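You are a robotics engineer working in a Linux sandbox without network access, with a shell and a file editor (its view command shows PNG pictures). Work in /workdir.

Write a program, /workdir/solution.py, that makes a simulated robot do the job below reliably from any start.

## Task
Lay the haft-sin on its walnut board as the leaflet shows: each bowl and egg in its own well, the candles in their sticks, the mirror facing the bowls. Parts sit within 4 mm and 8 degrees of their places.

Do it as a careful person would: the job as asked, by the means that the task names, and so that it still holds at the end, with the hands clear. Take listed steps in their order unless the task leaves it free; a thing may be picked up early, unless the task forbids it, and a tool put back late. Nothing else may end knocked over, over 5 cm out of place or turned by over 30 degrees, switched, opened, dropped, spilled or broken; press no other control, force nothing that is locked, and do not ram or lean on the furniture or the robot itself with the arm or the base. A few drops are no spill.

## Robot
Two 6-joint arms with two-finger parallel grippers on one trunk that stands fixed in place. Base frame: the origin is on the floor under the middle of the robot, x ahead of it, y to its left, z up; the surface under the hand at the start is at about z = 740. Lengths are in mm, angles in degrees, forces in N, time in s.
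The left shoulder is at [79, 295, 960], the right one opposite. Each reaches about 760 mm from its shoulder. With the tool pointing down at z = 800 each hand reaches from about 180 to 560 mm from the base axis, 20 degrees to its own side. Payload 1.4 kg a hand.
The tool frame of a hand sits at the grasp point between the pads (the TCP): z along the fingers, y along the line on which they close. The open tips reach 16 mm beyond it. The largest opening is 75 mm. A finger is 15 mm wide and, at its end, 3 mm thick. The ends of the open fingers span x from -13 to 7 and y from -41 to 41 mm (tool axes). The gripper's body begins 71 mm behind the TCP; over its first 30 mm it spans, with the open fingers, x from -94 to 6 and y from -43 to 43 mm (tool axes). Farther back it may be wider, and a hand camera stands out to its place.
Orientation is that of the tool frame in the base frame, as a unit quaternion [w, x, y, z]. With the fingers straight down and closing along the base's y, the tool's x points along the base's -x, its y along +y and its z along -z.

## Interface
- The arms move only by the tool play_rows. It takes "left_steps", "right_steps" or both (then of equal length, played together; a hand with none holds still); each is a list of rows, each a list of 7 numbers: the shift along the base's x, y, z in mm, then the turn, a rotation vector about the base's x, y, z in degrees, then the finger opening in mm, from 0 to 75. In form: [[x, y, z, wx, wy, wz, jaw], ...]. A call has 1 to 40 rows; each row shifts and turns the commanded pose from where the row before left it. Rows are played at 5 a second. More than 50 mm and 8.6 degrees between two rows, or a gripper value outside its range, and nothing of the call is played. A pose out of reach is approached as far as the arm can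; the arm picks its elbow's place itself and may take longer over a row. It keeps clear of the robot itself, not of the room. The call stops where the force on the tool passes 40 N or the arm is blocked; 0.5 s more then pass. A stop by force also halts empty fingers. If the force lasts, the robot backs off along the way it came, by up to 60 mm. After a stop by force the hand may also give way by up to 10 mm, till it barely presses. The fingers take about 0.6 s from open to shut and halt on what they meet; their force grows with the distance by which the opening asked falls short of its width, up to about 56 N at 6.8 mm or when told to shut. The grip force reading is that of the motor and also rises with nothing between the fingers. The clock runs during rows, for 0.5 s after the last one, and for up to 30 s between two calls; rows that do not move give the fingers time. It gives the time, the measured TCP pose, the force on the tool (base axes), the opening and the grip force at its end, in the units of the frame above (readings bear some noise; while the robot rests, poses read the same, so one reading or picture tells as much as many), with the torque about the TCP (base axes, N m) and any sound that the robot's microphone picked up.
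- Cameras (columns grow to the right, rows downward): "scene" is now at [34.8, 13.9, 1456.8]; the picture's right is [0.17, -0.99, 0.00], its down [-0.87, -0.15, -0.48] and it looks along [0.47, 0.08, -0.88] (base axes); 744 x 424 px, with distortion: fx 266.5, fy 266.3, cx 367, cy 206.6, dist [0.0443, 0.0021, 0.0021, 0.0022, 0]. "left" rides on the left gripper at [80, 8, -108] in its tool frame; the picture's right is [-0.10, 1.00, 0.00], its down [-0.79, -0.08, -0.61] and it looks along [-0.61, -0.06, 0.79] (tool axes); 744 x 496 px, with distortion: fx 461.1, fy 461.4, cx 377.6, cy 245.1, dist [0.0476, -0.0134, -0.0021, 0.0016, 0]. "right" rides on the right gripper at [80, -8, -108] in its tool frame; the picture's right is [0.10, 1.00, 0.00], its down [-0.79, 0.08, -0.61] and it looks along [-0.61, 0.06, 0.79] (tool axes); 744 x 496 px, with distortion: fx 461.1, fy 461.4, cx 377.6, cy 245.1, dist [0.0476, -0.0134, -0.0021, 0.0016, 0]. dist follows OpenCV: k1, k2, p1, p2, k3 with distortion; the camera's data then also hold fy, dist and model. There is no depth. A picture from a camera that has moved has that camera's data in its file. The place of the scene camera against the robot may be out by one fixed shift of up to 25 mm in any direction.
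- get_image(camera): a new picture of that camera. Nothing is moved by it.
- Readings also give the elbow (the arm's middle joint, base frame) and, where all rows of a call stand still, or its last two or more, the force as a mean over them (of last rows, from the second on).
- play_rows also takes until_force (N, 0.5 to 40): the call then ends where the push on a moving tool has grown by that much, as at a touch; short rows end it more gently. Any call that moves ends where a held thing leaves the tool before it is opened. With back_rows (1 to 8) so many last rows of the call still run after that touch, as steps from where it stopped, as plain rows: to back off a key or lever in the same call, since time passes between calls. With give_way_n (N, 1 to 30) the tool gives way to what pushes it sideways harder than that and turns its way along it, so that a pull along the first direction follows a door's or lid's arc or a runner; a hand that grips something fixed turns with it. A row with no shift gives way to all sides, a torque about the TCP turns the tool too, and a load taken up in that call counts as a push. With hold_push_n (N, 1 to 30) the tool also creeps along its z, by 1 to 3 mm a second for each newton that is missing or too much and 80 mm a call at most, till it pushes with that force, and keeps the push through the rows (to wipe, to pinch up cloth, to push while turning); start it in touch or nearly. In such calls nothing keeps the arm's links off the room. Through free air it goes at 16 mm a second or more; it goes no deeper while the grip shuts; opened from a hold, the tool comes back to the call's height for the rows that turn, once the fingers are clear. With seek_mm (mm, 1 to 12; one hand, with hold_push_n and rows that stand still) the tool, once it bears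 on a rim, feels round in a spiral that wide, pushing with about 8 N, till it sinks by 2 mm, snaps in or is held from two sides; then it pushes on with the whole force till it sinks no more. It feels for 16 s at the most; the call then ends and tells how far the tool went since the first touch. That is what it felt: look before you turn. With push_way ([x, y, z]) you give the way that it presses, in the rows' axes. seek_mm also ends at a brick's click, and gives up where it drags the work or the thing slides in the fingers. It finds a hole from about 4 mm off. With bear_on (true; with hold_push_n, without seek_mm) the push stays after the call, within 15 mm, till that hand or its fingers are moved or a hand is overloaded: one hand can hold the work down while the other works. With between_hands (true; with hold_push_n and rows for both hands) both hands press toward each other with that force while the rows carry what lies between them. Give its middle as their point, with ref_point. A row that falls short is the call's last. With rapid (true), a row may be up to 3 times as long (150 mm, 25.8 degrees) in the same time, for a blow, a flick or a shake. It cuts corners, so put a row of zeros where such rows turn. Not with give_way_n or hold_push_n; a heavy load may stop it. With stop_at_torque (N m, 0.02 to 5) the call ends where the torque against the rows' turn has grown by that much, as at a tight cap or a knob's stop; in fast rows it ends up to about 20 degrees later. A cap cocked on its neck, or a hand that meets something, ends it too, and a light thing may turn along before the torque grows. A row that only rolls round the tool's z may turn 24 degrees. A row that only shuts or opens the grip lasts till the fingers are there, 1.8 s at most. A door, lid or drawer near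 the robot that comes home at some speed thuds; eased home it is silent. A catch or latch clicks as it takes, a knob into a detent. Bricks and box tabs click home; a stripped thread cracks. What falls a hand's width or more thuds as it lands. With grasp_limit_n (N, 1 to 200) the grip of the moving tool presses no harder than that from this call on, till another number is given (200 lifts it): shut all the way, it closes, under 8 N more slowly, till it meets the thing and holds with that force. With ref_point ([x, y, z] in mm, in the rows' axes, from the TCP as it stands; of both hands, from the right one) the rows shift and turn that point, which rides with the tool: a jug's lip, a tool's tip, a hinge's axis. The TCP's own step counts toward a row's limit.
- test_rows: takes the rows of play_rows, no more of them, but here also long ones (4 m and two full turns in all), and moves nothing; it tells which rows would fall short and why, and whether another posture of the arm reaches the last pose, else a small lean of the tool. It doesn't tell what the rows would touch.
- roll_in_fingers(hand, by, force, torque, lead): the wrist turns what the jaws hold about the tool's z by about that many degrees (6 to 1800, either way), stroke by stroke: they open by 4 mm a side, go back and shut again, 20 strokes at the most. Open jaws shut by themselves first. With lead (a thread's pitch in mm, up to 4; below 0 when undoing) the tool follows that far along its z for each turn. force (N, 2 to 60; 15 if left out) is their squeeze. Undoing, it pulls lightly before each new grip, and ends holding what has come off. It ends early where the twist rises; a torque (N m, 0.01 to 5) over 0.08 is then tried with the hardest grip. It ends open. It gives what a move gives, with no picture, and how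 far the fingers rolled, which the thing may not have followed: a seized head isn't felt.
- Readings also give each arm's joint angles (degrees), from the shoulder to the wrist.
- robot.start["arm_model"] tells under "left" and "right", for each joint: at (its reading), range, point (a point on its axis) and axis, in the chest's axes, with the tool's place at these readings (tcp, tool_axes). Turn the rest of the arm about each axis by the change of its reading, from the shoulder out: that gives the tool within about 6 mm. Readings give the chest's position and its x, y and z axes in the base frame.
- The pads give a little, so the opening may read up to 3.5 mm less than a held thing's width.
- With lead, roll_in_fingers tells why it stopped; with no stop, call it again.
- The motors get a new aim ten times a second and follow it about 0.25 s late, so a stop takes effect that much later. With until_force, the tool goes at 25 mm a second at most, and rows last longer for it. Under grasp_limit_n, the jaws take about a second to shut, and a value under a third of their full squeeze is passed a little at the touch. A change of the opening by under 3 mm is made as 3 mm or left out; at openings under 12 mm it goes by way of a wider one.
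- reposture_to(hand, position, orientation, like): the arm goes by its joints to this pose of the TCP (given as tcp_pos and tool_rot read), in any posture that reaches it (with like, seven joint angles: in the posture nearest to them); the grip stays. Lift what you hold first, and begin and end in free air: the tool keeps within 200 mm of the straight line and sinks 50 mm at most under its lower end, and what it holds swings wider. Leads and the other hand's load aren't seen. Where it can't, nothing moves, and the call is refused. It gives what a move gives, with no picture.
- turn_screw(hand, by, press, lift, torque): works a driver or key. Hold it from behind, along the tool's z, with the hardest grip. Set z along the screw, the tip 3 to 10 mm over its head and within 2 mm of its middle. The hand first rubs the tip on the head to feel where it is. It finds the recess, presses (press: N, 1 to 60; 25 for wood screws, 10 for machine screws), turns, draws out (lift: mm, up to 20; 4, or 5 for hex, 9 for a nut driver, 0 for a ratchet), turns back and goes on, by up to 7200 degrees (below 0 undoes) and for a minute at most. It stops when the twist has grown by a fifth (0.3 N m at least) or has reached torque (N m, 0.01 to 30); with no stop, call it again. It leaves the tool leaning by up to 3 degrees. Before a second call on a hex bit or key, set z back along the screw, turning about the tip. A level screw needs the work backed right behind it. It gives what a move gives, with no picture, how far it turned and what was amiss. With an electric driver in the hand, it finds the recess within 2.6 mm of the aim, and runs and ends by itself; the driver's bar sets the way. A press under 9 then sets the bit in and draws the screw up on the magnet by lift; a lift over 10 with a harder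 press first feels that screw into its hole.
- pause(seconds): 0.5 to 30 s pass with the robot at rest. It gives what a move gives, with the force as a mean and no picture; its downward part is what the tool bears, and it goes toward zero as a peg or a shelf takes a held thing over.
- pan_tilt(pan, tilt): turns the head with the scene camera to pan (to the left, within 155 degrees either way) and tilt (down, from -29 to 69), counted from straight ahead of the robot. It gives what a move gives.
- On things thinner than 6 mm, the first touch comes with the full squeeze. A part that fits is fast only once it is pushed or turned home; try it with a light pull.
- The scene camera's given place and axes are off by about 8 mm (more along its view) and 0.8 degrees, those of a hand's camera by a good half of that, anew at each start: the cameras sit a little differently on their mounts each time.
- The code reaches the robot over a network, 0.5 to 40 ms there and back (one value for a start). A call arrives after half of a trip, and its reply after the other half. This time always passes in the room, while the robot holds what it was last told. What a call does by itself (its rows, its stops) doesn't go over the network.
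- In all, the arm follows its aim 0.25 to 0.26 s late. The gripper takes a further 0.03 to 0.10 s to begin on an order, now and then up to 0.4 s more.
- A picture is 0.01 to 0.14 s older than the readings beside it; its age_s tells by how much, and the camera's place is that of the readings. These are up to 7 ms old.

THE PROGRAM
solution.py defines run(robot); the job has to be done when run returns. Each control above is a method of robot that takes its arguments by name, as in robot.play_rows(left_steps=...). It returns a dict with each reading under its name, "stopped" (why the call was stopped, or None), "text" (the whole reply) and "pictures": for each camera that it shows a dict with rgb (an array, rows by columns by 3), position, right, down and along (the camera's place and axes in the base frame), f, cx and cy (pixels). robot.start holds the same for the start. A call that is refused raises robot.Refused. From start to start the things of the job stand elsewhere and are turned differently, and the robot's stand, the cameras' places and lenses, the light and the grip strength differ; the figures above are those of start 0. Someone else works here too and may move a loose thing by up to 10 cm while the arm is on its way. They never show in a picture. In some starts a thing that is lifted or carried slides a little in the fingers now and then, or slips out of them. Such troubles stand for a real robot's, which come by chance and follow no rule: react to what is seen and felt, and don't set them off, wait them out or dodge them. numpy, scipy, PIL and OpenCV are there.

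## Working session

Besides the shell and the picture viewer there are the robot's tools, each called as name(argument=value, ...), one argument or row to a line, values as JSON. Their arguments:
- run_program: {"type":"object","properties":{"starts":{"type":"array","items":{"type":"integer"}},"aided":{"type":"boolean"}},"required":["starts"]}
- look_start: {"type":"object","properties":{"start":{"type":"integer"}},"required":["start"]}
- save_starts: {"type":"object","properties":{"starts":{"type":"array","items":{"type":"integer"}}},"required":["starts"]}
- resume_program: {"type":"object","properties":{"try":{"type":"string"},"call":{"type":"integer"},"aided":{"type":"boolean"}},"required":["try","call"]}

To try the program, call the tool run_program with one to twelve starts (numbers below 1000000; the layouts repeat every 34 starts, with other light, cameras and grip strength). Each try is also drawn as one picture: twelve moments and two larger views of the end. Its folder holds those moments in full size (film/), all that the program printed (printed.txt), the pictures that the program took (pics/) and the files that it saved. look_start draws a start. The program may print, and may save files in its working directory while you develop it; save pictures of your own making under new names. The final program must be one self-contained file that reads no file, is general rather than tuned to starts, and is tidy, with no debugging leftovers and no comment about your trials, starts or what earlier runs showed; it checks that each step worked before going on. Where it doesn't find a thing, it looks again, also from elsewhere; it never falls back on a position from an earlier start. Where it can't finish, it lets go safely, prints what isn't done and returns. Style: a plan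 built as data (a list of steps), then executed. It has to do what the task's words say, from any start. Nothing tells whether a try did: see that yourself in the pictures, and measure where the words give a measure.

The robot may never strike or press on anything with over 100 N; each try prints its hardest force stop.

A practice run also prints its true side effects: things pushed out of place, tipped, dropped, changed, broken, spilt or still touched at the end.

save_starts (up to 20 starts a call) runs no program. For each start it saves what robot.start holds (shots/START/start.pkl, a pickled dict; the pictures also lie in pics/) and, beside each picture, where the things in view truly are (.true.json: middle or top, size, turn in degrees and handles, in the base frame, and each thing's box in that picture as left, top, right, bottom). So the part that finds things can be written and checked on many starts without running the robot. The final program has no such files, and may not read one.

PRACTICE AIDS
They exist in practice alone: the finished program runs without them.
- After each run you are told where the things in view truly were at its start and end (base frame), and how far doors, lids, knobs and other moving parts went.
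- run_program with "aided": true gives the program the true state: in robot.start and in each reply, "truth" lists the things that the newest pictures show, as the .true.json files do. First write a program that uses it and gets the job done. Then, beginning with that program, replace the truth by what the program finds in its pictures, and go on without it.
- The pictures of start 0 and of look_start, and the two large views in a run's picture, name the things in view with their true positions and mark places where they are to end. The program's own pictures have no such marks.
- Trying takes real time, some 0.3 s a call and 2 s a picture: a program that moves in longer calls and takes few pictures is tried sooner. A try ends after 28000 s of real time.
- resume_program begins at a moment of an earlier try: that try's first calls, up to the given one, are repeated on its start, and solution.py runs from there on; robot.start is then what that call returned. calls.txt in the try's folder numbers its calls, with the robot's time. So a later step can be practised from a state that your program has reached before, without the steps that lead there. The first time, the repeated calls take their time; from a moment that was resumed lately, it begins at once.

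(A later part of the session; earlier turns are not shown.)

```bash
cd /workdir && ls && wc -l src/*.py && cat build.sh && cat src/a_geometry.py src/b_arm.py
```

```text
__pycache__
am.py
am2.py
ba.py
base.txt
bias.py
bopt.py
bt.py
build.sh
cal.pkl
cal2.pkl
carry.py
cm.py
core.py
dbg.py
dev.py
drop.py
dt.py
dv.py
ed.py
exp1.py
exp2.py
exp3.py
exp_common.py
falltest.py
fr.py
ft.py
hough.py
keep.py
kin.py
mont.py
pics
plantest.py
resid.py
rp.py
runs
shots
so.py
solution.py
src
src_bak1
src_bak2
src_bak3
start0
survey.py
sv.py
t.py
trk.pkl
v
   115 src/a_geometry.py
   295 src/b_arm.py
   278 src/c_view.py
   161 src/d_shapes.py
   121 src/e_fit.py
   143 src/f_table.py
   125 src/g_find.py
   294 src/h_plan.py
   431 src/i_job.py
  1963 total
#!/bin/bash
# usage: build.sh file...   (concatenates the sources into solution.py)
cd /workdir; cat "$@" > solution.py; python3 -m py_compile solution.py && wc -l solution.py
from collections import Counter, namedtuple
from copy import copy
from functools import cached_property
from itertools import chain

import cv2
import numpy as np
from scipy.ndimage import gaussian_filter1d, maximum_filter1d
from scipy.sparse import coo_matrix
from scipy.sparse.csgraph import dijkstra
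from scipy.spatial import ConvexHull
from scipy.spatial.transform import Rotation

# ---------------------------------------------------------------- geometry

DEG = np.pi / 180
UP = np.array([0.0, 0.0, 1.0])
TRAY_Z, BOARD_Z = 744.0, 762.0


class Trouble(Exception):
    """A step did not work as planned."""


def attempt(what, action, *arguments):
    """Do something; if it fails, say so and give false."""
    try:
        action(*arguments)
        return True
    except Trouble as trouble:
        print(f"{what}: {trouble}")
        return False


def norm(v, **kw):
    return np.linalg.norm(v, **kw)


def unit(v):
    return v / np.maximum(norm(v, axis=-1, keepdims=True), 1e-9)


def skew(v):
    return np.array([[0, -v[2], v[1]], [v[2], 0, -v[0]], [-v[1], v[0], 0.0]])


def turn(v):
    """Rotation matrix of a rotation vector (radians)."""
    angle, k = norm(v), skew(v)
    if angle < 1e-9:
        return np.eye(3) + k
    return np.eye(3) + np.sin(angle) / angle * k + (1 - np.cos(angle)) / angle ** 2 * k @ k


def wrap(angle, period=2 * np.pi):
    return (angle + period / 2) % period - period / 2


class Pose:
    """A rigid placement: rotation R and position p."""

    def __init__(self, p=(0, 0, 0), R=None):
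        self.p = np.array(p, float)
        self.R = np.eye(3) if R is None else np.array(R, float)

    @staticmethod
    def upright(p, yaw=0.0):
        return Pose(p, turn(UP * yaw))

    def __matmul__(self, other):
        return Pose(self.R @ other.p + self.p, self.R @ other.R)

    def __call__(self, points):
        return np.asarray(points, float) @ self.R.T + self.p

    def __sub__(self, other):
        """Shift and rotation vector that lead from other to self."""
        return np.r_[self.p - other.p, Rotation.from_matrix(self.R @ other.R.T).as_rotvec()]

    def inv(self):
        return Pose(-self.R.T @ self.p, self.R.T)

    def local(self, points):
        return (np.asarray(points, float) - self.p) @ self.R

    def moved(self, step):
        """Shifted by step[:3] and turned about its own origin by step[3:]."""
        return Pose(self.p + step[:3], turn(step[3:]) @ self.R if len(step) > 3 else self.R)

    def raised(self, height):
        return Pose(self.p + UP * height, self.R)

    @property
    def yaw(self):
        return np.arctan2(self.R[1, 0], self.R[0, 0])

    @property
    def tilt(self):
        return np.arccos(np.clip(self.R[2, 2], -1, 1))


def tool_axes(pitch, heading):
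    """Tool axes with level jaws; the fingers point down, swung by pitch toward heading."""
    pitch, heading = np.broadcast_arrays(pitch, heading)
    ahead = np.stack([np.cos(heading), np.sin(heading), 0 * heading], -1)
    s, c = np.sin(pitch)[..., None], np.cos(pitch)[..., None]
    x, z = -c * ahead - s * UP, s * ahead - c * UP
    return np.stack([x, np.cross(z, x), z], -1)


def spread(shift, angle):
    """Covariance of a pose that is uncertain by so many mm and degrees."""
    return np.diag(np.r_[np.ones(3) * shift, np.ones(3) * angle * DEG] ** 2)


# ---------------------------------------------------------------- the arms

# Joint ranges, cut short where the arm would stretch out straight or swing against the trunk.
JOINT_LOW = np.array([-148, -88, 30, -88, 2, -118]) * DEG
JOINT_HIGH = np.array([70, 118, 175, 88, 178, 118]) * DEG
UPPER_ARM, FOREARM, FOREARM_RISE, WRIST_LINK, HAND_LENGTH, HAND_OFFSET = 264, 245, 60, 74, 166.4, 44
# How far a joint's command must run ahead of it: for friction, for friction per N m of load, and for sag per N m.
FRICTION_LEAD, LOAD_LEAD, SAG_LEAD = np.array([[0.45, 0.9, 1.0, 1.15, 1.0, 0.8], [0, .055, 0, 0, 0, 0], [0, -.035, -.04, 0, 0, 0]]) * DEG
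OPEN = 75.0

# Unknowns of an arm's calibration, with their likely values and spreads.
ZERO, SAG, PLAY, CAMERA, MOUNT = slice(0, 6), slice(6, 12), slice(12, 18), slice(18, 24), slice(24, 30)
CAL_MEAN = np.r_[np.zeros(6), np.array([0, .05, .2, .2, .2, 0]) * DEG,
                 np.array([-.2, -.07, -.02, -.04, -.12, -.08]) * DEG, np.zeros(12)]
CAL_SPREAD = np.r_[np.full(6, 2.2 * DEG), np.array([.01, .06, .15, .3, .3, .01]) * DEG, np.full(6, .05 * DEG),
                   np.full(3, 5.0), np.full(3, .5 * DEG), [20, 20, 5], np.array([.4, .9, .5]) * DEG]


class Arm:
    """Kinematics, calibration and friction-compensated motion of one arm."""

    def __init__(self, robot, name):
        self.robot, self.name = robot, name
        self.side = g = 1 if name == "left" else -1
        start = robot.start
        self.root = np.round(np.add(start["chest position"], start["arm_model"][name]["point"][0] * np.array([1, 1, 0])))
        wrist = UPPER_ARM + FOREARM + WRIST_LINK
        self.points = self.root + np.array([[0, 0, 0], [20, 0, 0], [20, 0, UPPER_ARM],
                                            [20 - FOREARM_RISE, 0, UPPER_ARM + FOREARM],
                                            [20 - FOREARM_RISE, 0, wrist], [20 - FOREARM_RISE, 0, wrist]])
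        self.axes = np.array([[0, 0, -g], [0, 1, 0], [0, 1, 0], [0, 1, 0], [-g, 0, 0], [0, 1, 0]], float)
        self.tool = Pose(self.points[5] + [HAND_OFFSET, -g * HAND_LENGTH, 0], [[1, 0, 0], [0, 0, -g], [0, g, 0]])
        self.cal = CAL_MEAN.copy()
        self.cal_cov = np.diag(CAL_SPREAD ** 2)
        self.sightings = []
        self.drift = Pose()
        self.load = self.hold = self.first_hold = self.load_width = None
        self.lean = np.zeros(6)
        self.extra_lead = np.zeros((2, 6))
        self.jaw = OPEN
        self.q = None
        self.read(start)
        self.command = self.q.copy()
        self.camera_design = self.chain(self.q)[0].inv() @ stated_pose(start["pictures"][name])

    def chain(self, q):
        """Tool pose, joint points and joint axes at these joint angles."""
        link, points, axes = Pose(), [], []
        for point, axis, angle in zip(self.points, self.axes, q):
            points.append(link(point))
            axes.append(link.R @ axis)
            rotation = turn(axis * angle)
            link = link @ Pose(point - rotation @ point, rotation)
        return link @ self.tool, np.array(points), np.array(axes)

    def jacobian(self, q, point=None):
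        tool, points, axes = self.chain(q)
        return np.r_[np.cross(axes, (tool.p if point is None else point) - points).T, axes.T]

    def link_angles(self, p, R):
        """Inverse kinematics for one or many tool poses; NaN where out of reach."""
        x, y, z = R[..., 0], R[..., 1], R[..., 2]
        w = p - HAND_LENGTH * z - HAND_OFFSET * x - self.root
        swing = np.arctan2(w[..., 1], w[..., 0])
        out = np.stack([np.cos(swing), np.sin(swing), 0 * swing], -1)
        pitch = np.arctan2((z * out).sum(-1), z[..., 2]) % (2 * np.pi)
        r = np.hypot(w[..., 0], w[..., 1]) - 20 - WRIST_LINK * np.sin(pitch)
        h = w[..., 2] - WRIST_LINK * np.cos(pitch)
        fore = np.hypot(FOREARM, FOREARM_RISE)
        c = (r * r + h * h - UPPER_ARM ** 2 - fore ** 2) / (2 * UPPER_ARM * fore)
        bend = np.arccos(np.where(np.abs(c) <= 1, c, np.nan))
        shoulder = np.arctan2(r, h) - np.arctan2(fore * np.sin(bend), UPPER_ARM + fore * c)
        elbow = bend + np.arctan2(FOREARM_RISE, FOREARM)
        across = np.arccos(np.clip(-self.side * (z * np.cross(UP, out)).sum(-1), -1, 1))
        u = np.cos(pitch)[..., None] * out - np.sin(pitch)[..., None] * UP
        roll = np.arctan2(self.side * (u * y).sum(-1), (u * x).sum(-1))
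        return np.stack([-self.side * swing, shoulder, elbow, pitch - shoulder - elbow, across, roll], -1)

    def weight_torques(self, q):
        """Rough torques of the arm's own weight on its joints (N m)."""
        s1, s2, s3 = np.moveaxis(np.sin(np.cumsum(q[..., 1:4], -1) - np.array([0, .24, 0])), -1, 0)
        wrist = 0.25 * s3 * (4 + 2.6 * np.sin(q[..., 4]))
        elbow = wrist + 5.1 * s2
        sideways = 0.63 * np.cos(q[..., 4]) * -np.cos(q[..., 1:4].sum(-1))
        return np.stack([0 * s1, elbow + 8.4 * s1, elbow, wrist, sideways, 0 * s1], -1)

    def link_errors(self, q, lean):
        return self.cal[ZERO] + self.cal[SAG] * self.weight_torques(q) + self.cal[PLAY] * lean

    @property
    def mount(self):
        rotation = turn(self.cal[MOUNT][3:])
        return self.drift @ Pose(self.root - rotation @ self.root + self.cal[MOUNT][:3], rotation)

    @property
    def camera_mount(self):
        return self.camera_design.moved(self.cal[CAMERA])

    def pose(self, q=None, lean=None):
        """Where the tool truly is at these motor angles."""
        q = self.q if q is None else q
        return self.mount @ self.chain(q + self.link_errors(q, self.lean if lean is None else lean))[0]

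    def camera(self, q, lean):
        """True pose of the hand camera and its derivative by the calibration."""
        mount = self.mount
        tool, points, axes = self.chain(q + self.link_errors(q, lean))
        tool, points, axes = mount @ tool, mount(points), axes @ mount.R.T
        camera = tool @ self.camera_mount
        joints = np.r_[np.cross(axes, camera.p - points).T, axes.T]
        by_mount = np.eye(6)
        by_mount[:3, 3:] = -skew(camera.p - self.root)
        return camera, np.c_[joints, joints * self.weight_torques(q), joints * lean,
                             np.kron(np.eye(2), tool.R), by_mount]

    def solve(self, p, R, lean=0.0):
        """Motor angles that truly bring the tool to one or many poses."""
        mount = self.mount
        links = self.link_angles(mount.local(p), mount.R.T @ R)
        return links - self.link_errors(links - self.cal[ZERO], lean)

    @staticmethod
    def room(q):
        """Least distance of the joints from their limits (degrees); negative where out of reach."""
        return np.nan_to_num(np.minimum(q - JOINT_LOW, JOINT_HIGH - q).min(-1) / DEG, nan=-99.0)

    def read(self, reply):
        """Take in a reply: joint angles (refined by the tool's position), opening and force."""
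        q = np.delete(reply[self.name + "_joint angles"], 2) * DEG
        slope = self.jacobian(q)[:3]
        miss = reply[self.name + "_tcp_pos"] - self.chain(q)[0].p
        q = q + slope.T @ np.linalg.solve(slope @ slope.T + np.eye(3) * (0.08 / (0.04 * DEG)) ** 2, miss)
        if self.q is not None:
            self.lean = np.clip(self.lean + (q - self.q) / (0.2 * DEG), -1, 1)
        self.q = q
        self.width = reply[self.name + "_gripper_width"]
        self.force = np.array(reply.get(self.name + "_mean force", reply[self.name + "_wrist_force"]))

    def lead(self, q, way):
        """How far the command must run ahead of each joint to move it that way against friction."""
        torques = self.weight_torques(q)
        half = np.maximum(FRICTION_LEAD + LOAD_LEAD * np.abs(torques) + self.extra_lead.mean(0), 0.2 * DEG)
        return SAG_LEAD * torques + (self.extra_lead[0] - self.extra_lead[1]) / 2 + way * half

    def play(self, commands, jaw=None, rest=1, **options):
        """Send joint commands, one a row, as the tool steps that bring them about."""
        self.jaw = self.jaw if jaw is None else float(np.clip(jaw, 0, OPEN))
        rows, aims = [], []
        q, at = self.command, self.chain(self.command)[0]
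        for goal in list(commands) + [commands[-1] if len(commands) else q] * rest:
            goal = np.clip(goal, JOINT_LOW - np.array([-1, -1, 5, -1, -1, -1]) * DEG, JOINT_HIGH - DEG)
            step = self.chain(goal)[0] - at
            count = int(max(norm(step[:3]) / 44, norm(step[3:]) / (7.5 * DEG))) + 1
            for aim in np.linspace(q, goal, count + 1)[1:]:
                pose = self.chain(aim)[0]
                step, at = pose - at, pose
                rows.append([float(v) for v in np.r_[step[:3], step[3:] / DEG, self.jaw]])
                aims.append(aim)
            q = goal
        fell_short = False
        for first in range(0, len(rows), 40):
            try:
                reply = self.robot.play_rows(**{self.name + "_steps": rows[first:first + 40]}, **options)
            except self.robot.Refused as refusal:
                raise Trouble(f"a move was refused: {refusal}")
            self.read(reply)
            self.command = aims[first:first + 40][-1]
            if reply["stopped"]:
                self.command = self.q.copy()
                raise Trouble(f"the {self.name} arm was stopped: {reply['stopped']}")
            fell_short |= "out of reach" in reply["text"]
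        if fell_short:
            self.renew_command()

    def renew_command(self):
        """After a move that fell short the command isn't known any more; set it anew, to where the arm rests."""
        self.command = self.q + self.lead(self.q, 0)
        tool = self.chain(self.command)[0]
        try:
            reply = self.robot.reposture_to(hand=self.name, position=tool.p.tolist(),
                                            orientation=np.roll(Rotation.from_matrix(tool.R).as_quat(), 1).tolist(),
                                            like=np.insert(self.command / DEG, 2, 0).tolist())
        except self.robot.Refused:
            return
        self.read(reply)

    def follow(self, path, stride=12.0, jaw=None):
        """Move along motor angles by about `stride` mm a row (one value, or one for each point), easing in and out."""
        strides = np.broadcast_to(stride, len(path))
        path = np.array([self.q] + list(path))
        if not np.isfinite(path).all():
            raise Trouble("a pose is out of reach")
        tips = np.array([self.chain(q)[0].p for q in path])
        legs = np.maximum(norm(np.diff(tips, axis=0), axis=1), 200 * np.abs(np.diff(path, axis=0)).max(1)) + 1e-6
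        along = np.r_[0, np.cumsum(legs)]
        marks = [0.0]
        while marks[-1] < along[-1]:
            ease = 3 + 0.6 * min(marks[-1] + 6, along[-1] - marks[-1])
            allowed = (strides + 0.35 * np.abs(along[1:] - marks[-1])).min()
            marks.append(min(along[-1], marks[-1] + min(allowed, ease)))
        stops = np.array([np.interp(marks, along, column) for column in path.T]).T
        commands, held, way = [], self.q, np.zeros(6)
        for q in stops[1:]:
            moving = np.abs(q - held) > 0.06 * DEG
            way, held = np.where(moving, np.sign(q - held), way), np.where(moving, q, held)
            commands.append(q + self.lead(q, way))
        before = self.q
        self.play(commands, jaw)
        self.learn_friction(before, way, 0.3)

    def learn_friction(self, before, way, gain):
        """Joints that have just slid show how much lead they need."""
        slid = (self.q - before) * way > 0.2 * DEG
        miss = np.clip((self.command - self.q - self.lead(self.q, way)) * way, -DEG, DEG) * gain
        self.extra_lead += miss * slid * np.array([way > 0, way < 0])
        self.extra_lead = np.clip(self.extra_lead, -DEG, DEG)

    def nudge(self, change, learn=0.3):
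        """Move the joints by small angles. A joint that rests is first brought near to sliding; one not needed is eased."""
        way = np.sign(change) * (np.abs(change) > 0.05 * DEG)
        ahead, middle = self.command - self.q, self.lead(self.q, 0)
        taut = way * np.maximum(ahead * way, (middle + 0.8 * (self.lead(self.q, way) - middle)) * way)
        aim = self.q + np.where(way == 0, middle + 0.75 * (ahead - middle), taut + change)
        before = self.q
        self.play(np.linspace(self.command, aim, 2 + int(np.abs(aim - self.command).max() / (0.8 * DEG)))[1:])
        self.learn_friction(before, way, learn)

    def correction(self, miss, point, weights):
        """Joint changes that shift a carried point and turn the tool by `miss`, as weighted by a matrix."""
        slope = weights @ self.jacobian(self.q + self.cal[ZERO], self.mount.local(point))
        effort = np.diag(np.array([30, 60, 50, 25, 15, 3.0]) ** 2)
        change = np.linalg.solve(slope.T @ slope + effort, slope.T @ weights @ miss)
        return change - self.cal[PLAY] * (np.clip(self.lean + change / (0.2 * DEG), -1, 1) - self.lean)

    def settle(self, goal, weights, tolerance, frame=Pose(), tries=10):
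        """Close the loop on the joint readings until a frame that the tool carries is at the goal; gives the error left."""
        for count in range(tries + 1):
            now = self.pose() @ frame
            error = norm(weights @ (goal - now))
            if error < tolerance * (1 + count / tries) or count == tries:
                return error
            self.nudge(self.correction(goal - now, now.p, weights))

    def holding(self):
        return self.load is not None and abs(self.width - self.load_width) < 5

    def load_pose(self):
        return self.pose() @ self.hold

    def shoulder_arc(self, point):
        """How a carried point shifts and turns for each mm that the shoulder alone lifts it, and the shoulder's angle for that."""
        arc = self.jacobian(self.q + self.cal[ZERO], self.mount.local(point))[:, 1]
        return arc / arc[2], 1 / arc[2]

    def strain(self):
        """How far (mm) the command lies below the tool, beyond what friction explains."""
        ahead = self.command - self.q
        return -self.jacobian(self.q)[2] @ (ahead - np.clip(ahead, self.lead(self.q, -1), self.lead(self.q, 1)))

    def set_jaw(self, opening, **options):
        """Open or shut the fingers while the joints rest."""
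        self.play(np.linspace(self.command, self.q + self.lead(self.q, 0), 3)[1:])
        self.play([], opening, 3, **options)

    def climb(self, pose, level):
        """Motor angles from a pose up to a level, drawing in toward the shoulder where the reach runs out."""
        path, p = [self.solve(pose.p, pose.R)], pose.p
        inward = unit((self.root - p) * [1, 1, 0])
        for z in np.linspace(p[2], level, int((level - p[2]) / 15) + 2)[1:]:
            options = np.r_[p[:2], z] + np.r_[0:40:4, -4:-20:-4][:, None] * inward
            angles = self.solve(options, np.tile(pose.R, (len(options), 1, 1)))
            good = np.nonzero(self.room(angles) > min(4, self.room(path[0]) - 0.5))[0]
            if not len(good):
                break
            p = options[good[0]]
            path.append(angles[good[0]])
        return path

    def bearing(self, point):
        return np.arctan2(point[1] - self.root[1], point[0] - self.root[0])

    def line(self, goal, start=None):
        """Motor angles along a straight line of the tool."""
        start = start or self.pose()
        step = goal - start
        count = int(max(norm(step[:3]) / 12, norm(step[3:]) / (4 * DEG))) + 1
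        poses = [start.moved(step * k / count) for k in range(1, count + 1)]
        return self.solve(np.array([t.p for t in poses]), np.array([t.R for t in poses]), self.lean)


def stated_pose(picture):
    u, _, v = np.linalg.svd(np.array([picture["right"], picture["down"], picture["along"]]).T)
    return Pose(picture["position"], u @ v)
```

```bash
cd /workdir && cat src/c_view.py src/d_shapes.py
```

```text
# ---------------------------------------------------------------- pictures

MARGIN = 70


class View:
    """One picture with its lens, the camera's pose and, for a hand's camera, the fingers' frames as it sees them."""

    def __init__(self, picture, pose, fingers=()):
        self.rgb = np.asarray(picture["rgb"])
        self.height, self.width = self.rgb.shape[:2]
        self.focal = np.array([picture["f"], picture.get("fy", picture["f"])])
        self.centre = np.array([picture["cx"], picture["cy"]])
        self.dist = picture.get("dist", np.zeros(5))
        self.pose, self.fingers, self.on_board = pose, fingers, False
        self.colours = cv2.GaussianBlur(self.rgb.astype(np.float32), (0, 0), 0.6)
        self.log = np.log(self.colours + 25)

    @cached_property
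    def edge_maps(self):
        """How clearly an edge passes each pixel, for eight ways of its normal; padded by MARGIN."""
        smooth = cv2.GaussianBlur(self.colours, (0, 0), 0.8)
        gx, gy = (cv2.Sobel(smooth, cv2.CV_32F, *d) / 8 for d in ((1, 0), (0, 1)))
        xx, xy, yy = (cv2.GaussianBlur((a * b).sum(-1), (0, 0), 0.8) for a, b in ((gx, gx), (gx, gy), (gy, gy)))
        maps = [np.maximum((xx - yy) * np.cos(a) + 2 * xy * np.sin(a), 0) ** 2 / (xx + yy + 40) ** 2
                for a in np.arange(8, dtype=np.float32) * np.pi / 4]
        return np.pad([cv2.dilate(m, None) for m in maps], ((0, 0), (MARGIN, MARGIN), (MARGIN, MARGIN)))

    @cached_property
    def finger_mask(self):
        return self.cover([], 3)

    def edge_strength(self, uv, normal):
        """How clearly an edge with this normal passes each of these pixels."""
        ways = np.round(np.arctan2(normal[:, 1], normal[:, 0]) / np.pi * 8).astype(int) % 8
        u, v = np.moveaxis(np.clip(np.round(uv).astype(int), -1, [self.width, self.height]) + MARGIN, -1, 0)
        return self.edge_maps[ways, v, u]

    def hides(self, points, things):
        """Which points lie behind the fingers or behind one of these things."""
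        blocked, eye = np.zeros(len(points), bool), self.pose.p
        solids = [(self.pose @ frame, FINGER) for frame in self.fingers]
        for thing in things:
            middle = thing.middle - eye
            aside = norm(np.cross(unit(points - eye), middle), axis=1)
            if (aside < 3 + np.hypot(thing.shape.height / 2, thing.shape.radius)).any():
                solids.append((thing.pose, thing.shape.pieces))
        for frame, pieces in solids:
            for piece in pieces:
                blocked |= piece.blocks(frame.local(eye), frame.local(points), 1.0)
        return blocked

    def pixels(self, local):
        """Pixels of points given in the camera's frame."""
        depth = np.maximum(local[..., 2], 5.0)
        x, y = np.clip(local[..., 0] / depth, -1.8, 1.8), np.clip(local[..., 1] / depth, -1.8, 1.8)
        k1, k2, p1, p2, k3 = self.dist
        r2 = x * x + y * y
        radial = 1 + r2 * (k1 + np.minimum(r2, 2) * (k2 + r2 * k3))
        return np.stack([x * radial + 2 * p1 * x * y + p2 * (r2 + 2 * x * x),
                         y * radial + p1 * (r2 + 2 * y * y) + 2 * p2 * x * y], -1) * self.focal + self.centre

    def project(self, points):
        return self.pixels(self.pose.local(points))

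    def inside(self, uv, border=5):
        return ((uv >= border) & (uv < np.array([self.width, self.height]) - 1 - border)).all(-1)

    def at(self, image, uv):
        """Nearest-pixel values."""
        return image[np.clip(np.round(uv[..., 1]).astype(int), 0, self.height - 1),
                     np.clip(np.round(uv[..., 0]).astype(int), 0, self.width - 1)]

    def cover(self, things, grow):
        """Mask of the pixels that the fingers and these things take up."""
        mask = np.zeros((self.height, self.width), np.uint8)
        hulls = [frame(piece.points) for frame in self.fingers for piece in FINGER]
        hulls += [np.vstack([frame(FINGER[-1].points[FINGER[-1].points[:, 2] < -45]) for frame in self.fingers])] if hulls else []
        hulls += [self.pose.local(thing.pose(piece.points)) for thing in things for piece in thing.shape.pieces]
        for hull in hulls:
            if (hull[:, 2] > 10).sum() > 2:
                uv = np.round(self.pixels(hull[hull[:, 2] > 10])).astype(np.int32)
                cv2.fillConvexPoly(mask, cv2.convexHull(uv), 1)
        return cv2.dilate(mask, np.ones((2 * grow + 1, 2 * grow + 1), np.uint8))

    def edge_marks(self, frame, points, tangents, outward):
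        """Pixels and outward normals of contour points of a frame given relative to the camera."""
        local = frame(points)
        uv = self.pixels(local)
        along = self.pixels(local + 0.1 * tangents @ frame.R.T) - uv
        normal = unit(np.stack([along[:, 1], -along[:, 0]], -1))
        away = ((self.pixels(local + 0.1 * outward @ frame.R.T) - uv) * normal).sum(1)
        return uv, normal * np.where(away < 0, -1, 1)[:, None]

    def profiles(self, image, uv, normal, offsets):
        """Values of an image across the contour, averaged a little along it."""
        side = np.stack([normal[:, 1], -normal[:, 0]], -1)[:, None]
        grid = uv[:, None] + offsets[None, :, None] * normal[:, None]
        maps = [(grid + k * side).astype(np.float32) for k in (-1, 0, 1)]
        return sum(cv2.remap(image, m, None, cv2.INTER_LINEAR, borderMode=cv2.BORDER_REPLICATE) for m in maps) / 3


def square(reach):
    """All whole pixel shifts up to this reach, row by row."""
    return np.moveaxis(np.mgrid[-reach:reach + 1, -reach:reach + 1][::-1], 0, -1).reshape(-1, 2)


def peaks(response, offsets):
    """Strongest local maximum of each row: its offset and its height."""
    inner = response[:, 1:-1]
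    inner = np.where((inner >= response[:, :-2]) & (inner >= response[:, 2:]), inner, -1e9)
    rows, best = np.arange(len(response)), inner.argmax(1) + 1
    a, b, c = response[rows, best - 1], response[rows, best], response[rows, best + 1]
    shift = np.clip(0.5 * (a - c) / np.minimum(a - 2 * b + c, -1e-9), -1, 1)
    return offsets[best] + shift * (offsets[1] - offsets[0]), inner.max(1)


def adjust(pose, misses, prior, prior_cov, noise, width):
    """Robust Gauss-Newton fit of a pose to pixel misses, held by a prior. Also gives the data's information."""
    stiffness = np.linalg.inv(prior_cov)
    probes = np.diag([.01, .01, .01, 1e-4, 1e-4, 1e-4])
    for scale in (4 * width, 2 * width, width, width, width):
        miss = misses(pose)
        slope = np.array([(misses(pose.moved(d)) - miss) / d.sum() for d in probes]).T
        weighted = slope.T / (1 + (miss / scale) ** 2) / noise ** 2
        information = weighted @ slope
        pose = pose.moved(-np.linalg.solve(information + stiffness, weighted @ miss + stiffness @ (pose - prior)))
    return pose, information


# ---------------------------------------------------------------- the board

# Board frame: origin in the middle of its top, x toward the mirror, y to the left.
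BOARD_HALF = np.array([115.0, 170.0])
BOWLS = ["garlic", "sumac", "coins", "senjed", "apple", "sprouts", "samanu"]
WELLS = {"garlic": (-72, 120), "sumac": (-72, 40), "coins": (-72, -40), "senjed": (-72, -120),
         "apple": (4, 80), "sprouts": (4, 0), "samanu": (4, -80), "pink egg": (4, 143), "yellow egg": (4, -143),
         "left stick": (78, 112), "right stick": (78, -112)}


RING, LABEL, SEAM, RIM = range(4)


def board_marks():
    """Contour points on the brass rings, labels, seams and rim: point, tangent, bright-to-dark way, type, group."""
    def line(centre, way, half, kind, spacing=5):
        tangent = np.cross(UP, way)
        points = centre + np.linspace(-half, half, int(2 * half / spacing) + 1)[:, None] * tangent
        return np.c_[points, np.tile(np.r_[tangent, way, kind], (len(points), 1))]

    groups, (ahead, left, _) = [], np.eye(3)
    angle = np.arange(40) * np.pi / 20
    radial = np.c_[np.cos(angle), np.sin(angle), 0 * angle]
    for name, (x, y) in WELLS.items():
        radius = 13.9 if "egg" in name else 21.37 if "stick" in name else 17.87
        groups.append(np.c_[[x, y, 0.45] + radius * radial, np.cross(UP, radial), radial, np.full(40, RING)])
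        if name in BOWLS:
            groups.append(np.vstack([line([x - 32.05, y, 0] + sign * way * size, sign * way, half, LABEL, spacing)
                                     for way, size, half, spacing in ((ahead, 5.8, 25, 5), (left, 28.27, 3, 2))
                                     for sign in (1, -1)]))
    rest = [line([45, 0, -0.25], ahead, 165, SEAM), line([99, 0, 0], -ahead, 25, LABEL, 3)]
    for sign in (1, -1):
        rest += [line([x, sign * 28.5, -0.25], left, 6, SEAM, 1.5) for x in (55, 107)]
        rest += [line([-35, sign * 140, -0.25], ahead, 25, SEAM), line([-35, sign * 40, -0.25], ahead, 7, SEAM)]
        rest += [line(sign * ahead * 115, -sign * ahead, 165, RIM, 6), line(sign * left * 170, -sign * left, 110, RIM, 6)]
    groups.append(np.vstack(rest))
    marks = np.vstack(groups)
    return (*np.split(marks[:, :9], 3, axis=1), marks[:, 9], np.concatenate([[k] * len(g) for k, g in enumerate(groups)]))


MARKS = board_marks()


def match_board(view, camera, hidden, reach):
    """Match each ring and label within `reach` pixels: their middles on the board and in the picture."""
    points, tangents, darker, kinds, group = MARKS
    smooth = cv2.GaussianBlur(view.log[..., 1], (0, 0), 1.5)
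    gx, gy = (cv2.Sobel(smooth, cv2.CV_32F, *d) / 8 for d in ((1, 0), (0, 1)))
    maps = [gx, gy] + [cv2.Sobel(g, cv2.CV_32F, *d) / 8 for g, d in ((gx, (1, 0)), (gx, (0, 1)), (gy, (0, 1)))]
    pad = reach + 31
    maps = np.pad(np.stack(maps, -1) * (1 - hidden)[..., None], ((pad, pad), (pad, pad), (0, 0)))
    uv, normal = view.edge_marks(camera.inv(), points, tangents, darker)
    near, scores = view.inside(uv, -30), {}
    for k in range(group.max()):
        members = np.nonzero((group == k) & near)[0]
        if len(members) > 12:
            scores[k] = 0
            for i in members:
                (u, v), (x, y) = np.round(uv[i]).astype(int) + pad, normal[i]
                kernel = [0, 0, -50 * x * x, -100 * x * y, -50 * y * y] if kinds[i] == RING else [-10 * x, -10 * y, 0, 0, 0]
                window = maps[v - reach:v + reach + 1, u - reach:u + reach + 1]
                scores[k] = scores[k] + np.clip(window @ np.float32(kernel), -0.3, 1) / (group == k).sum()
    middles, found = [], []
    if scores:
        total = cv2.GaussianBlur(sum(cv2.dilate(s, np.ones((13, 13))) for s in scores.values()), (0, 0), 3)
        shifts = square(reach)
        agreement = np.exp(-((shifts - shifts[total.argmax()]) ** 2).sum(1) / 650)
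        for k, score in scores.items():
            best = (score.ravel() * agreement).argmax()
            if score.ravel()[best] > 0.3:
                middles.append(points[group == k].mean(0))
                found.append(view.pixels(camera.local(middles[-1])) + shifts[best])
    return np.array(middles), np.array(found)


def track_board(view, prior, prior_cov, hidden, rough=False):
    """The camera's pose in the board's frame, its information and the number of marks that fit; None if too few do."""
    points, tangents, darker, kinds, _ = MARKS
    camera = prior
    for reach in (50, 14) if rough else ():
        middles, found = match_board(view, camera, hidden, reach)
        if len(middles) < 3:
            return None
        camera, _ = adjust(camera, lambda c: (view.pixels(c.local(middles)) - found).ravel(), prior, prior_cov, 2, 2)
    side_shows = (kinds == RIM) & (((camera.p - points) * darker).sum(1) < 0)
    darker = np.where(side_shows[:, None], -darker, darker)
    green = np.ascontiguousarray(view.log[..., 1])
    for reach in (6, 3, 2) if rough else (14, 7, 3, 2):
        uv, normal = view.edge_marks(camera.inv(), points, tangents, darker)
        offsets = np.arange(-reach - 5, reach + 5.1, 0.5)
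        profile = view.profiles(green, uv, normal, offsets)
        ridge, step = -200 * gaussian_filter1d(profile, 2.4, order=2), -33 * gaussian_filter1d(profile, 1.6, order=1)
        response = np.choose(kinds.astype(int)[:, None], [ridge, step, -1.5 * (ridge + np.abs(step)), step])
        shift, strength = peaks(response[:, 9:-9], offsets[9:-9])
        visible = view.inside(uv, 4) & (view.at(hidden, uv) == 0)
        good = visible & (strength > 0.6)
        if good.sum() < 20:
            return None
        found = (uv + normal * shift[:, None])[good]

        def misses(c):
            return ((view.pixels(c.local(points[good])) - found) * normal[good]).sum(1)

        camera, information = adjust(camera, misses, prior, prior_cov, 1.0, max(0.5, reach / 5))
    fitting = (np.abs(misses(camera)) < 0.8).sum()
    return (camera, information, fitting) if fitting > max(20, 0.4 * visible.sum()) else None


def search_board(view, around, span, hidden):
    """The board's pose within `span` mm of a point, from its pattern of labels and wells, and how well that matches."""
    grain, best = 3.0, (-1, None)
    offsets = np.arange(-span - 180, span + 181, grain)
    grid = np.stack([*np.meshgrid(offsets, offsets, indexing="ij"), np.zeros((len(offsets),) * 2)], -1)
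    x, y = np.meshgrid(np.arange(-123, 124, grain), np.arange(-177, 178, grain), indexing="ij")
    pattern = 0.4 * ((np.abs(x) > BOARD_HALF[0]) | (np.abs(y) > BOARD_HALF[1])) * (x > -100)
    for name, (a, b) in WELLS.items():
        pattern = pattern + ((np.abs(x - a + 32) < 6) & (np.abs(y - b) < 28)) * (name in BOWLS)
    pattern = cv2.GaussianBlur(pattern.astype(np.float32), (0, 0), 1.0)
    light = cv2.GaussianBlur(view.log[..., 1], (0, 0), 1.0)
    for yaw in np.arange(-24, 25, 2) * DEG:
        frame = Pose.upright([*around[:2], BOARD_Z], yaw)
        uv = view.project(frame(grid)).astype(np.float32)
        top, shown = cv2.remap(light, uv, None, cv2.INTER_LINEAR), np.float32(view.inside(uv) & (view.at(hidden, uv) == 0))
        detail = (top - cv2.blur(top * shown, (13, 13)) / (cv2.blur(shown, (13, 13)) + 1e-3)) * shown
        match = cv2.matchTemplate(np.clip(detail, -0.4, 0.8), pattern - cv2.blur(pattern, (13, 13)), cv2.TM_CCOEFF_NORMED)
        i, j = np.unravel_index(match.argmax(), match.shape)
        if match[i, j] > best[0]:
            best = (match[i, j], frame @ Pose((offsets[i] - x[0, 0], offsets[j] - y[0, 0], 0)))
    return best[::-1]


def calibrate(arm):
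    """Fit the arm's calibration to the sightings (motor angles, lean, camera pose, covariance) of its camera."""
    sightings = arm.sightings
    for _ in range(3 if len(sightings) < 12 else 1):
        information = np.diag(CAL_SPREAD ** -2.0)
        pull = information @ (CAL_MEAN - arm.cal)
        for q, lean, seen, cov in sightings:
            camera, slope = arm.camera(q, lean)
            miss, weight = seen - camera, np.linalg.inv(cov + spread(0.35, 0.08))
            if len(sightings) >= 12:
                weight = weight / (1 + miss @ weight @ miss / 30)
            information = information + slope.T @ weight @ slope
            pull = pull + slope.T @ weight @ miss
        arm.cal_cov = np.linalg.inv(information)
        arm.cal = arm.cal + arm.cal_cov @ pull


# ---------------------------------------------------------------- shapes

class Piece:
    """A convex solid; `sharp` if its outline is known well enough to be fitted to pictures."""

    def __init__(self, points, sharp=True):
        self.hull = ConvexHull(points)
        self.points, self.sharp = self.hull.points[self.hull.vertices], sharp
        self.planes = np.unique(np.round(self.hull.equations, 4), axis=0)

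    def distance(self, points):
        """Distance of points from the solid, a little short near its edges; negative inside."""
        return (points @ self.planes[:, :3].T + self.planes[:, 3]).max(-1)

    def blocks(self, eye, points, grow):
        """Whether the solid lies between the eye and each point."""
        start = self.planes[:, :3] @ eye + self.planes[:, 3] - grow
        rate = (points - eye) @ self.planes[:, :3].T
        crossing = -start / np.where(np.abs(rate) < 1e-9, 1e-9, rate)
        enter, leave = np.where(rate < 0, crossing, 0).max(1), np.where(rate < 0, 1, crossing).min(1)
        return enter < np.minimum(leave, 1)

    def edges(self):
        """Rows of point, tangent and both faces' normals along the solid's edges."""
        normals, rows = self.hull.equations[:, :3], []
        for face, neighbours in enumerate(self.hull.neighbors):
            for corner, other in enumerate(neighbours):
                if other > face and normals[face] @ normals[other] < 0.9999:
                    a, b = self.hull.points[np.delete(self.hull.simplices[face], corner)]
                    rows += [np.r_[p, unit(b - a), normals[face], normals[other]] for p in stitches(a, b)]
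        return np.array(rows)

    def skin(self, spacing):
        """Points spread over the surface."""
        mix = np.array([(i, j, 12 - i - j) for i in range(13) for j in range(13 - i)]) / 12
        points = np.vstack([self.points, (mix @ self.hull.points[self.hull.simplices]).reshape(-1, 3)])
        return points[np.unique(np.round(points / spacing), axis=0, return_index=True)[1]]


def stitches(a, b):
    count = int(norm(b - a) / 2) + 1
    return a + (b - a) * (np.arange(count)[:, None] + 0.5) / count


def ring(radius, z, count=40):
    angle = np.arange(count) * 2 * np.pi / count
    return np.c_[radius * np.cos(angle), radius * np.sin(angle), np.full(count, z)]


def band(radius, z, slope):
    """A circle drawn on a round surface whose normal rises by `slope` degrees."""
    return ring(radius, z), ring(np.cos(slope * DEG), np.sin(slope * DEG))


def lathe(*profile, sharp=True):
    return Piece(np.vstack([ring(r, z, 40 if sharp else 16) for r, z in profile]), sharp)


def box(xs, ys, zs):
    return Piece([(x, y, z) for x in xs for y in ys for z in zs])


def arch(x, half, bottom, top):
    angle = np.linspace(0, np.pi, 21)
    outline = np.r_[[[half, bottom]], np.c_[half * np.cos(angle), 79 + (top - 79) * np.sin(angle)], [[-half, bottom]]]
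    return np.c_[np.full(len(outline), x), outline]


class Shape:
    """Convex pieces and lines drawn on them; the origin is in the middle of the underside."""

    def __init__(self, pieces, lines=()):
        self.pieces = pieces
        self.points = np.vstack([piece.points for piece in pieces])
        self.height, self.radius = self.points[:, 2].max(), norm(self.points[:, :2], axis=1).max()
        self.middle = UP * self.height / 2
        self.skin = np.vstack([piece.skin(7) for piece in pieces])
        rows = []
        for piece in pieces:
            if piece.sharp:
                edges = piece.edges()
                gaps = [other.distance(edges[:, :3]) for other in pieces if other is not piece]
                rows.append(edges[np.min(gaps + [np.ones(len(edges))], axis=0) > 0.3])
        for loop, normals in lines:
            sides = zip(loop, np.roll(loop, 1, 0), np.broadcast_to(normals, loop.shape))
            rows += [np.r_[p, unit(b - a), normal, 0, 0, 0] for a, b, normal in sides for p in stitches(a, b)]
        self.edges = np.vstack(rows)
        ways = np.vstack([ring(np.cos(a), np.sin(a), 12) for a in np.arange(-2, 3) * 0.7])
        self.envelope = Piece(self.points[(ways @ self.points.T).argmax(1)])

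    def laid(self, spot, yaw, tilt, roll=0.0):
        """The pose in which it touches the ground with its middle over a spot, leaning by `tilt` toward `yaw`."""
        R = turn(UP * yaw) @ turn(np.array([0, tilt, 0])) @ turn(UP * roll)
        return Pose(spot - [*(R @ self.middle)[:2], (self.points @ R[2]).min()], R)

    def contour(self, eye):
        """Points and tangents of the outlines and creases seen from the eye (in the shape's frame)."""
        points, tangents, first, second = np.split(self.edges, 4, axis=1)
        sight = unit(eye - points)
        a, b = (first * sight).sum(1), (second * sight).sum(1)
        crease = ((first * second).sum(1) < 0.3) & (np.minimum(a, b) >= 0) & (np.maximum(a, b) > 0.2)
        chosen = np.nonzero((a * b < 0) | crease)[0]
        for piece in self.pieces:
            chosen = chosen[~piece.blocks(eye, points[chosen], -0.25)]
        return points[chosen], tangents[chosen]


def bowl(*contents):
    return Shape([lathe((16.3, 0), (16.3, 10.3)), lathe((16.3, 10.3), (22.3, 15), (26.5, 20), (27, 34.8)), lathe(*contents, sharp=False)],
                 [band(25.2, 34.6, 90), band(27, 30.7, 0)])


EGG = Shape([lathe((11.5, 0), (12.4, 1), (12.4, 11), (8, 14)),
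             lathe(*[(19.3 * np.sin(a) * (1 + 0.1 * np.cos(a)), 37.7 - 25.6 * np.cos(a)) for a in np.linspace(0.15, 3, 14)])],
            [band(*circle) for circle in ((12.4, 11, 15), (18.8, 27.4, -20), (18.9, 29, -15), (19.5, 38.4, 3), (19.3, 40, 8),
                                          (16.6, 49.3, 26), (16, 50.7, 30))])
SHAPES = {
    "garlic": bowl((21, 35), (19, 46), (3, 57)), "apple": bowl((15, 34), (22, 45), (21, 58), (13, 68), (2, 70)),
    "sprouts": bowl((22, 35), (24, 60)), "senjed": bowl((24, 35), (20, 44), (8, 49)),
    "coins": bowl((23, 35), (21, 40), (12, 45)), "sumac": bowl((23, 35), (8, 41)), "samanu": bowl((23, 35), (10, 37)),
    "pink egg": EGG, "yellow egg": EGG,
    "stick": Shape([lathe((20, 0), (20, 9.2), (5, 18)), lathe((5, 19), (8.3, 31), (5, 42), sharp=False),
                    lathe((5, 42), (13.35, 48), (13.35, 68))], [band(8.7, 68, 90), band(20, 9.2, 25)]),
    "candle": Shape([lathe((8, 0), (8, 78), (3, 85)), lathe((1, 85), (1, 92), sharp=False)]),
    "foot": Shape([box((-16, 16), (-27.5, 27.5), (0, 7)), box((-11.8, 11.8), (-24.8, 24.8), (7, 23.5))],
                  [(np.array([(-4.6, -15.7, 23.5), (-4.6, 15.7, 23.5), (4.6, 15.7, 23.5), (4.6, -15.7, 23.5)]), UP)]),
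    "mirror": Shape([box((-3, 3), (-14.8, 14.8), (0, 17)), Piece(np.r_[arch(-4, 28.6, 17, 114), arch(4, 28.6, 17, 114)])],
                    [(arch(-4, 24.1, 21, 108), (-1, 0, 0))]),
    "board": Shape([box(BOARD_HALF[0] * np.array([-1, 1]), BOARD_HALF[1] * np.array([-1, 1]), (-22, -1.6))]),
    "candle holder": Shape([lathe((16, 0), (16, 16))]),
    "mirror holder": Shape([box((-12, 12), (-25, 25), (0, 17))]),
}

# The hand in its tool frame. A finger's pad lies in the plane y = 0; rows are z, x from, x to, thickness.
FINGER = [Piece([(x, y, z) for z, back, front, thick in rows for x in (back, front) for y in (0, thick)])
          for rows in (((17, -11, 4, 3), (0, -21, 5, 6), (-20, -35, 5, 11)),
                       ((-20, -35, 5, 11), (-38, -58, 6, 21)), ((-38, -58, 6, 21), (-50, -97, 6, 30), (-67, -100, 6, 30)))]
HAND = [box((-97, 6), (-56, 56), (-105, -62)), Piece(np.r_[ring(34, -85, 12), ring(34, -205, 12)] + [-44, 0, 0]),
        box((-145, -44), (-36, 36), (-205, -133)), box((-15, 80), (-16, 16), (-128, -112)), box((66, 102), (-27, 27), (-135, -99))]
FINGER_POINTS = np.vstack([piece.skin(12) for piece in FINGER] + [piece.points for piece in FINGER])
HAND_POINTS = np.vstack([piece.skin(30) for piece in HAND])


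def hand_distance(tool, opening, points):
    """Least distance (up to 40 mm) of the hand from these points."""
    local = tool.local(points)
    local = local[(np.abs(local - [-20, 0, -94]) < [165, 110, 150]).all(1)]
    folded = np.c_[local[:, 0], np.abs(local[:, 1]) - opening / 2, local[:, 2]]
    return min([piece.distance(local).min(initial=40) for piece in HAND] + [piece.distance(folded).min(initial=40) for piece in FINGER])


def hand_points(opening):
    fingers = FINGER_POINTS + [0, opening / 2, 0]
    return np.r_[HAND_POINTS, fingers, fingers * [1, -1, 1]]


def finger_frames(tool, width):
    """Frames of both fingers; one is mirrored."""
    return [tool @ Pose((0, side * width / 2, 0), np.diag([1, side, 1])) for side in (1, -1)]
```

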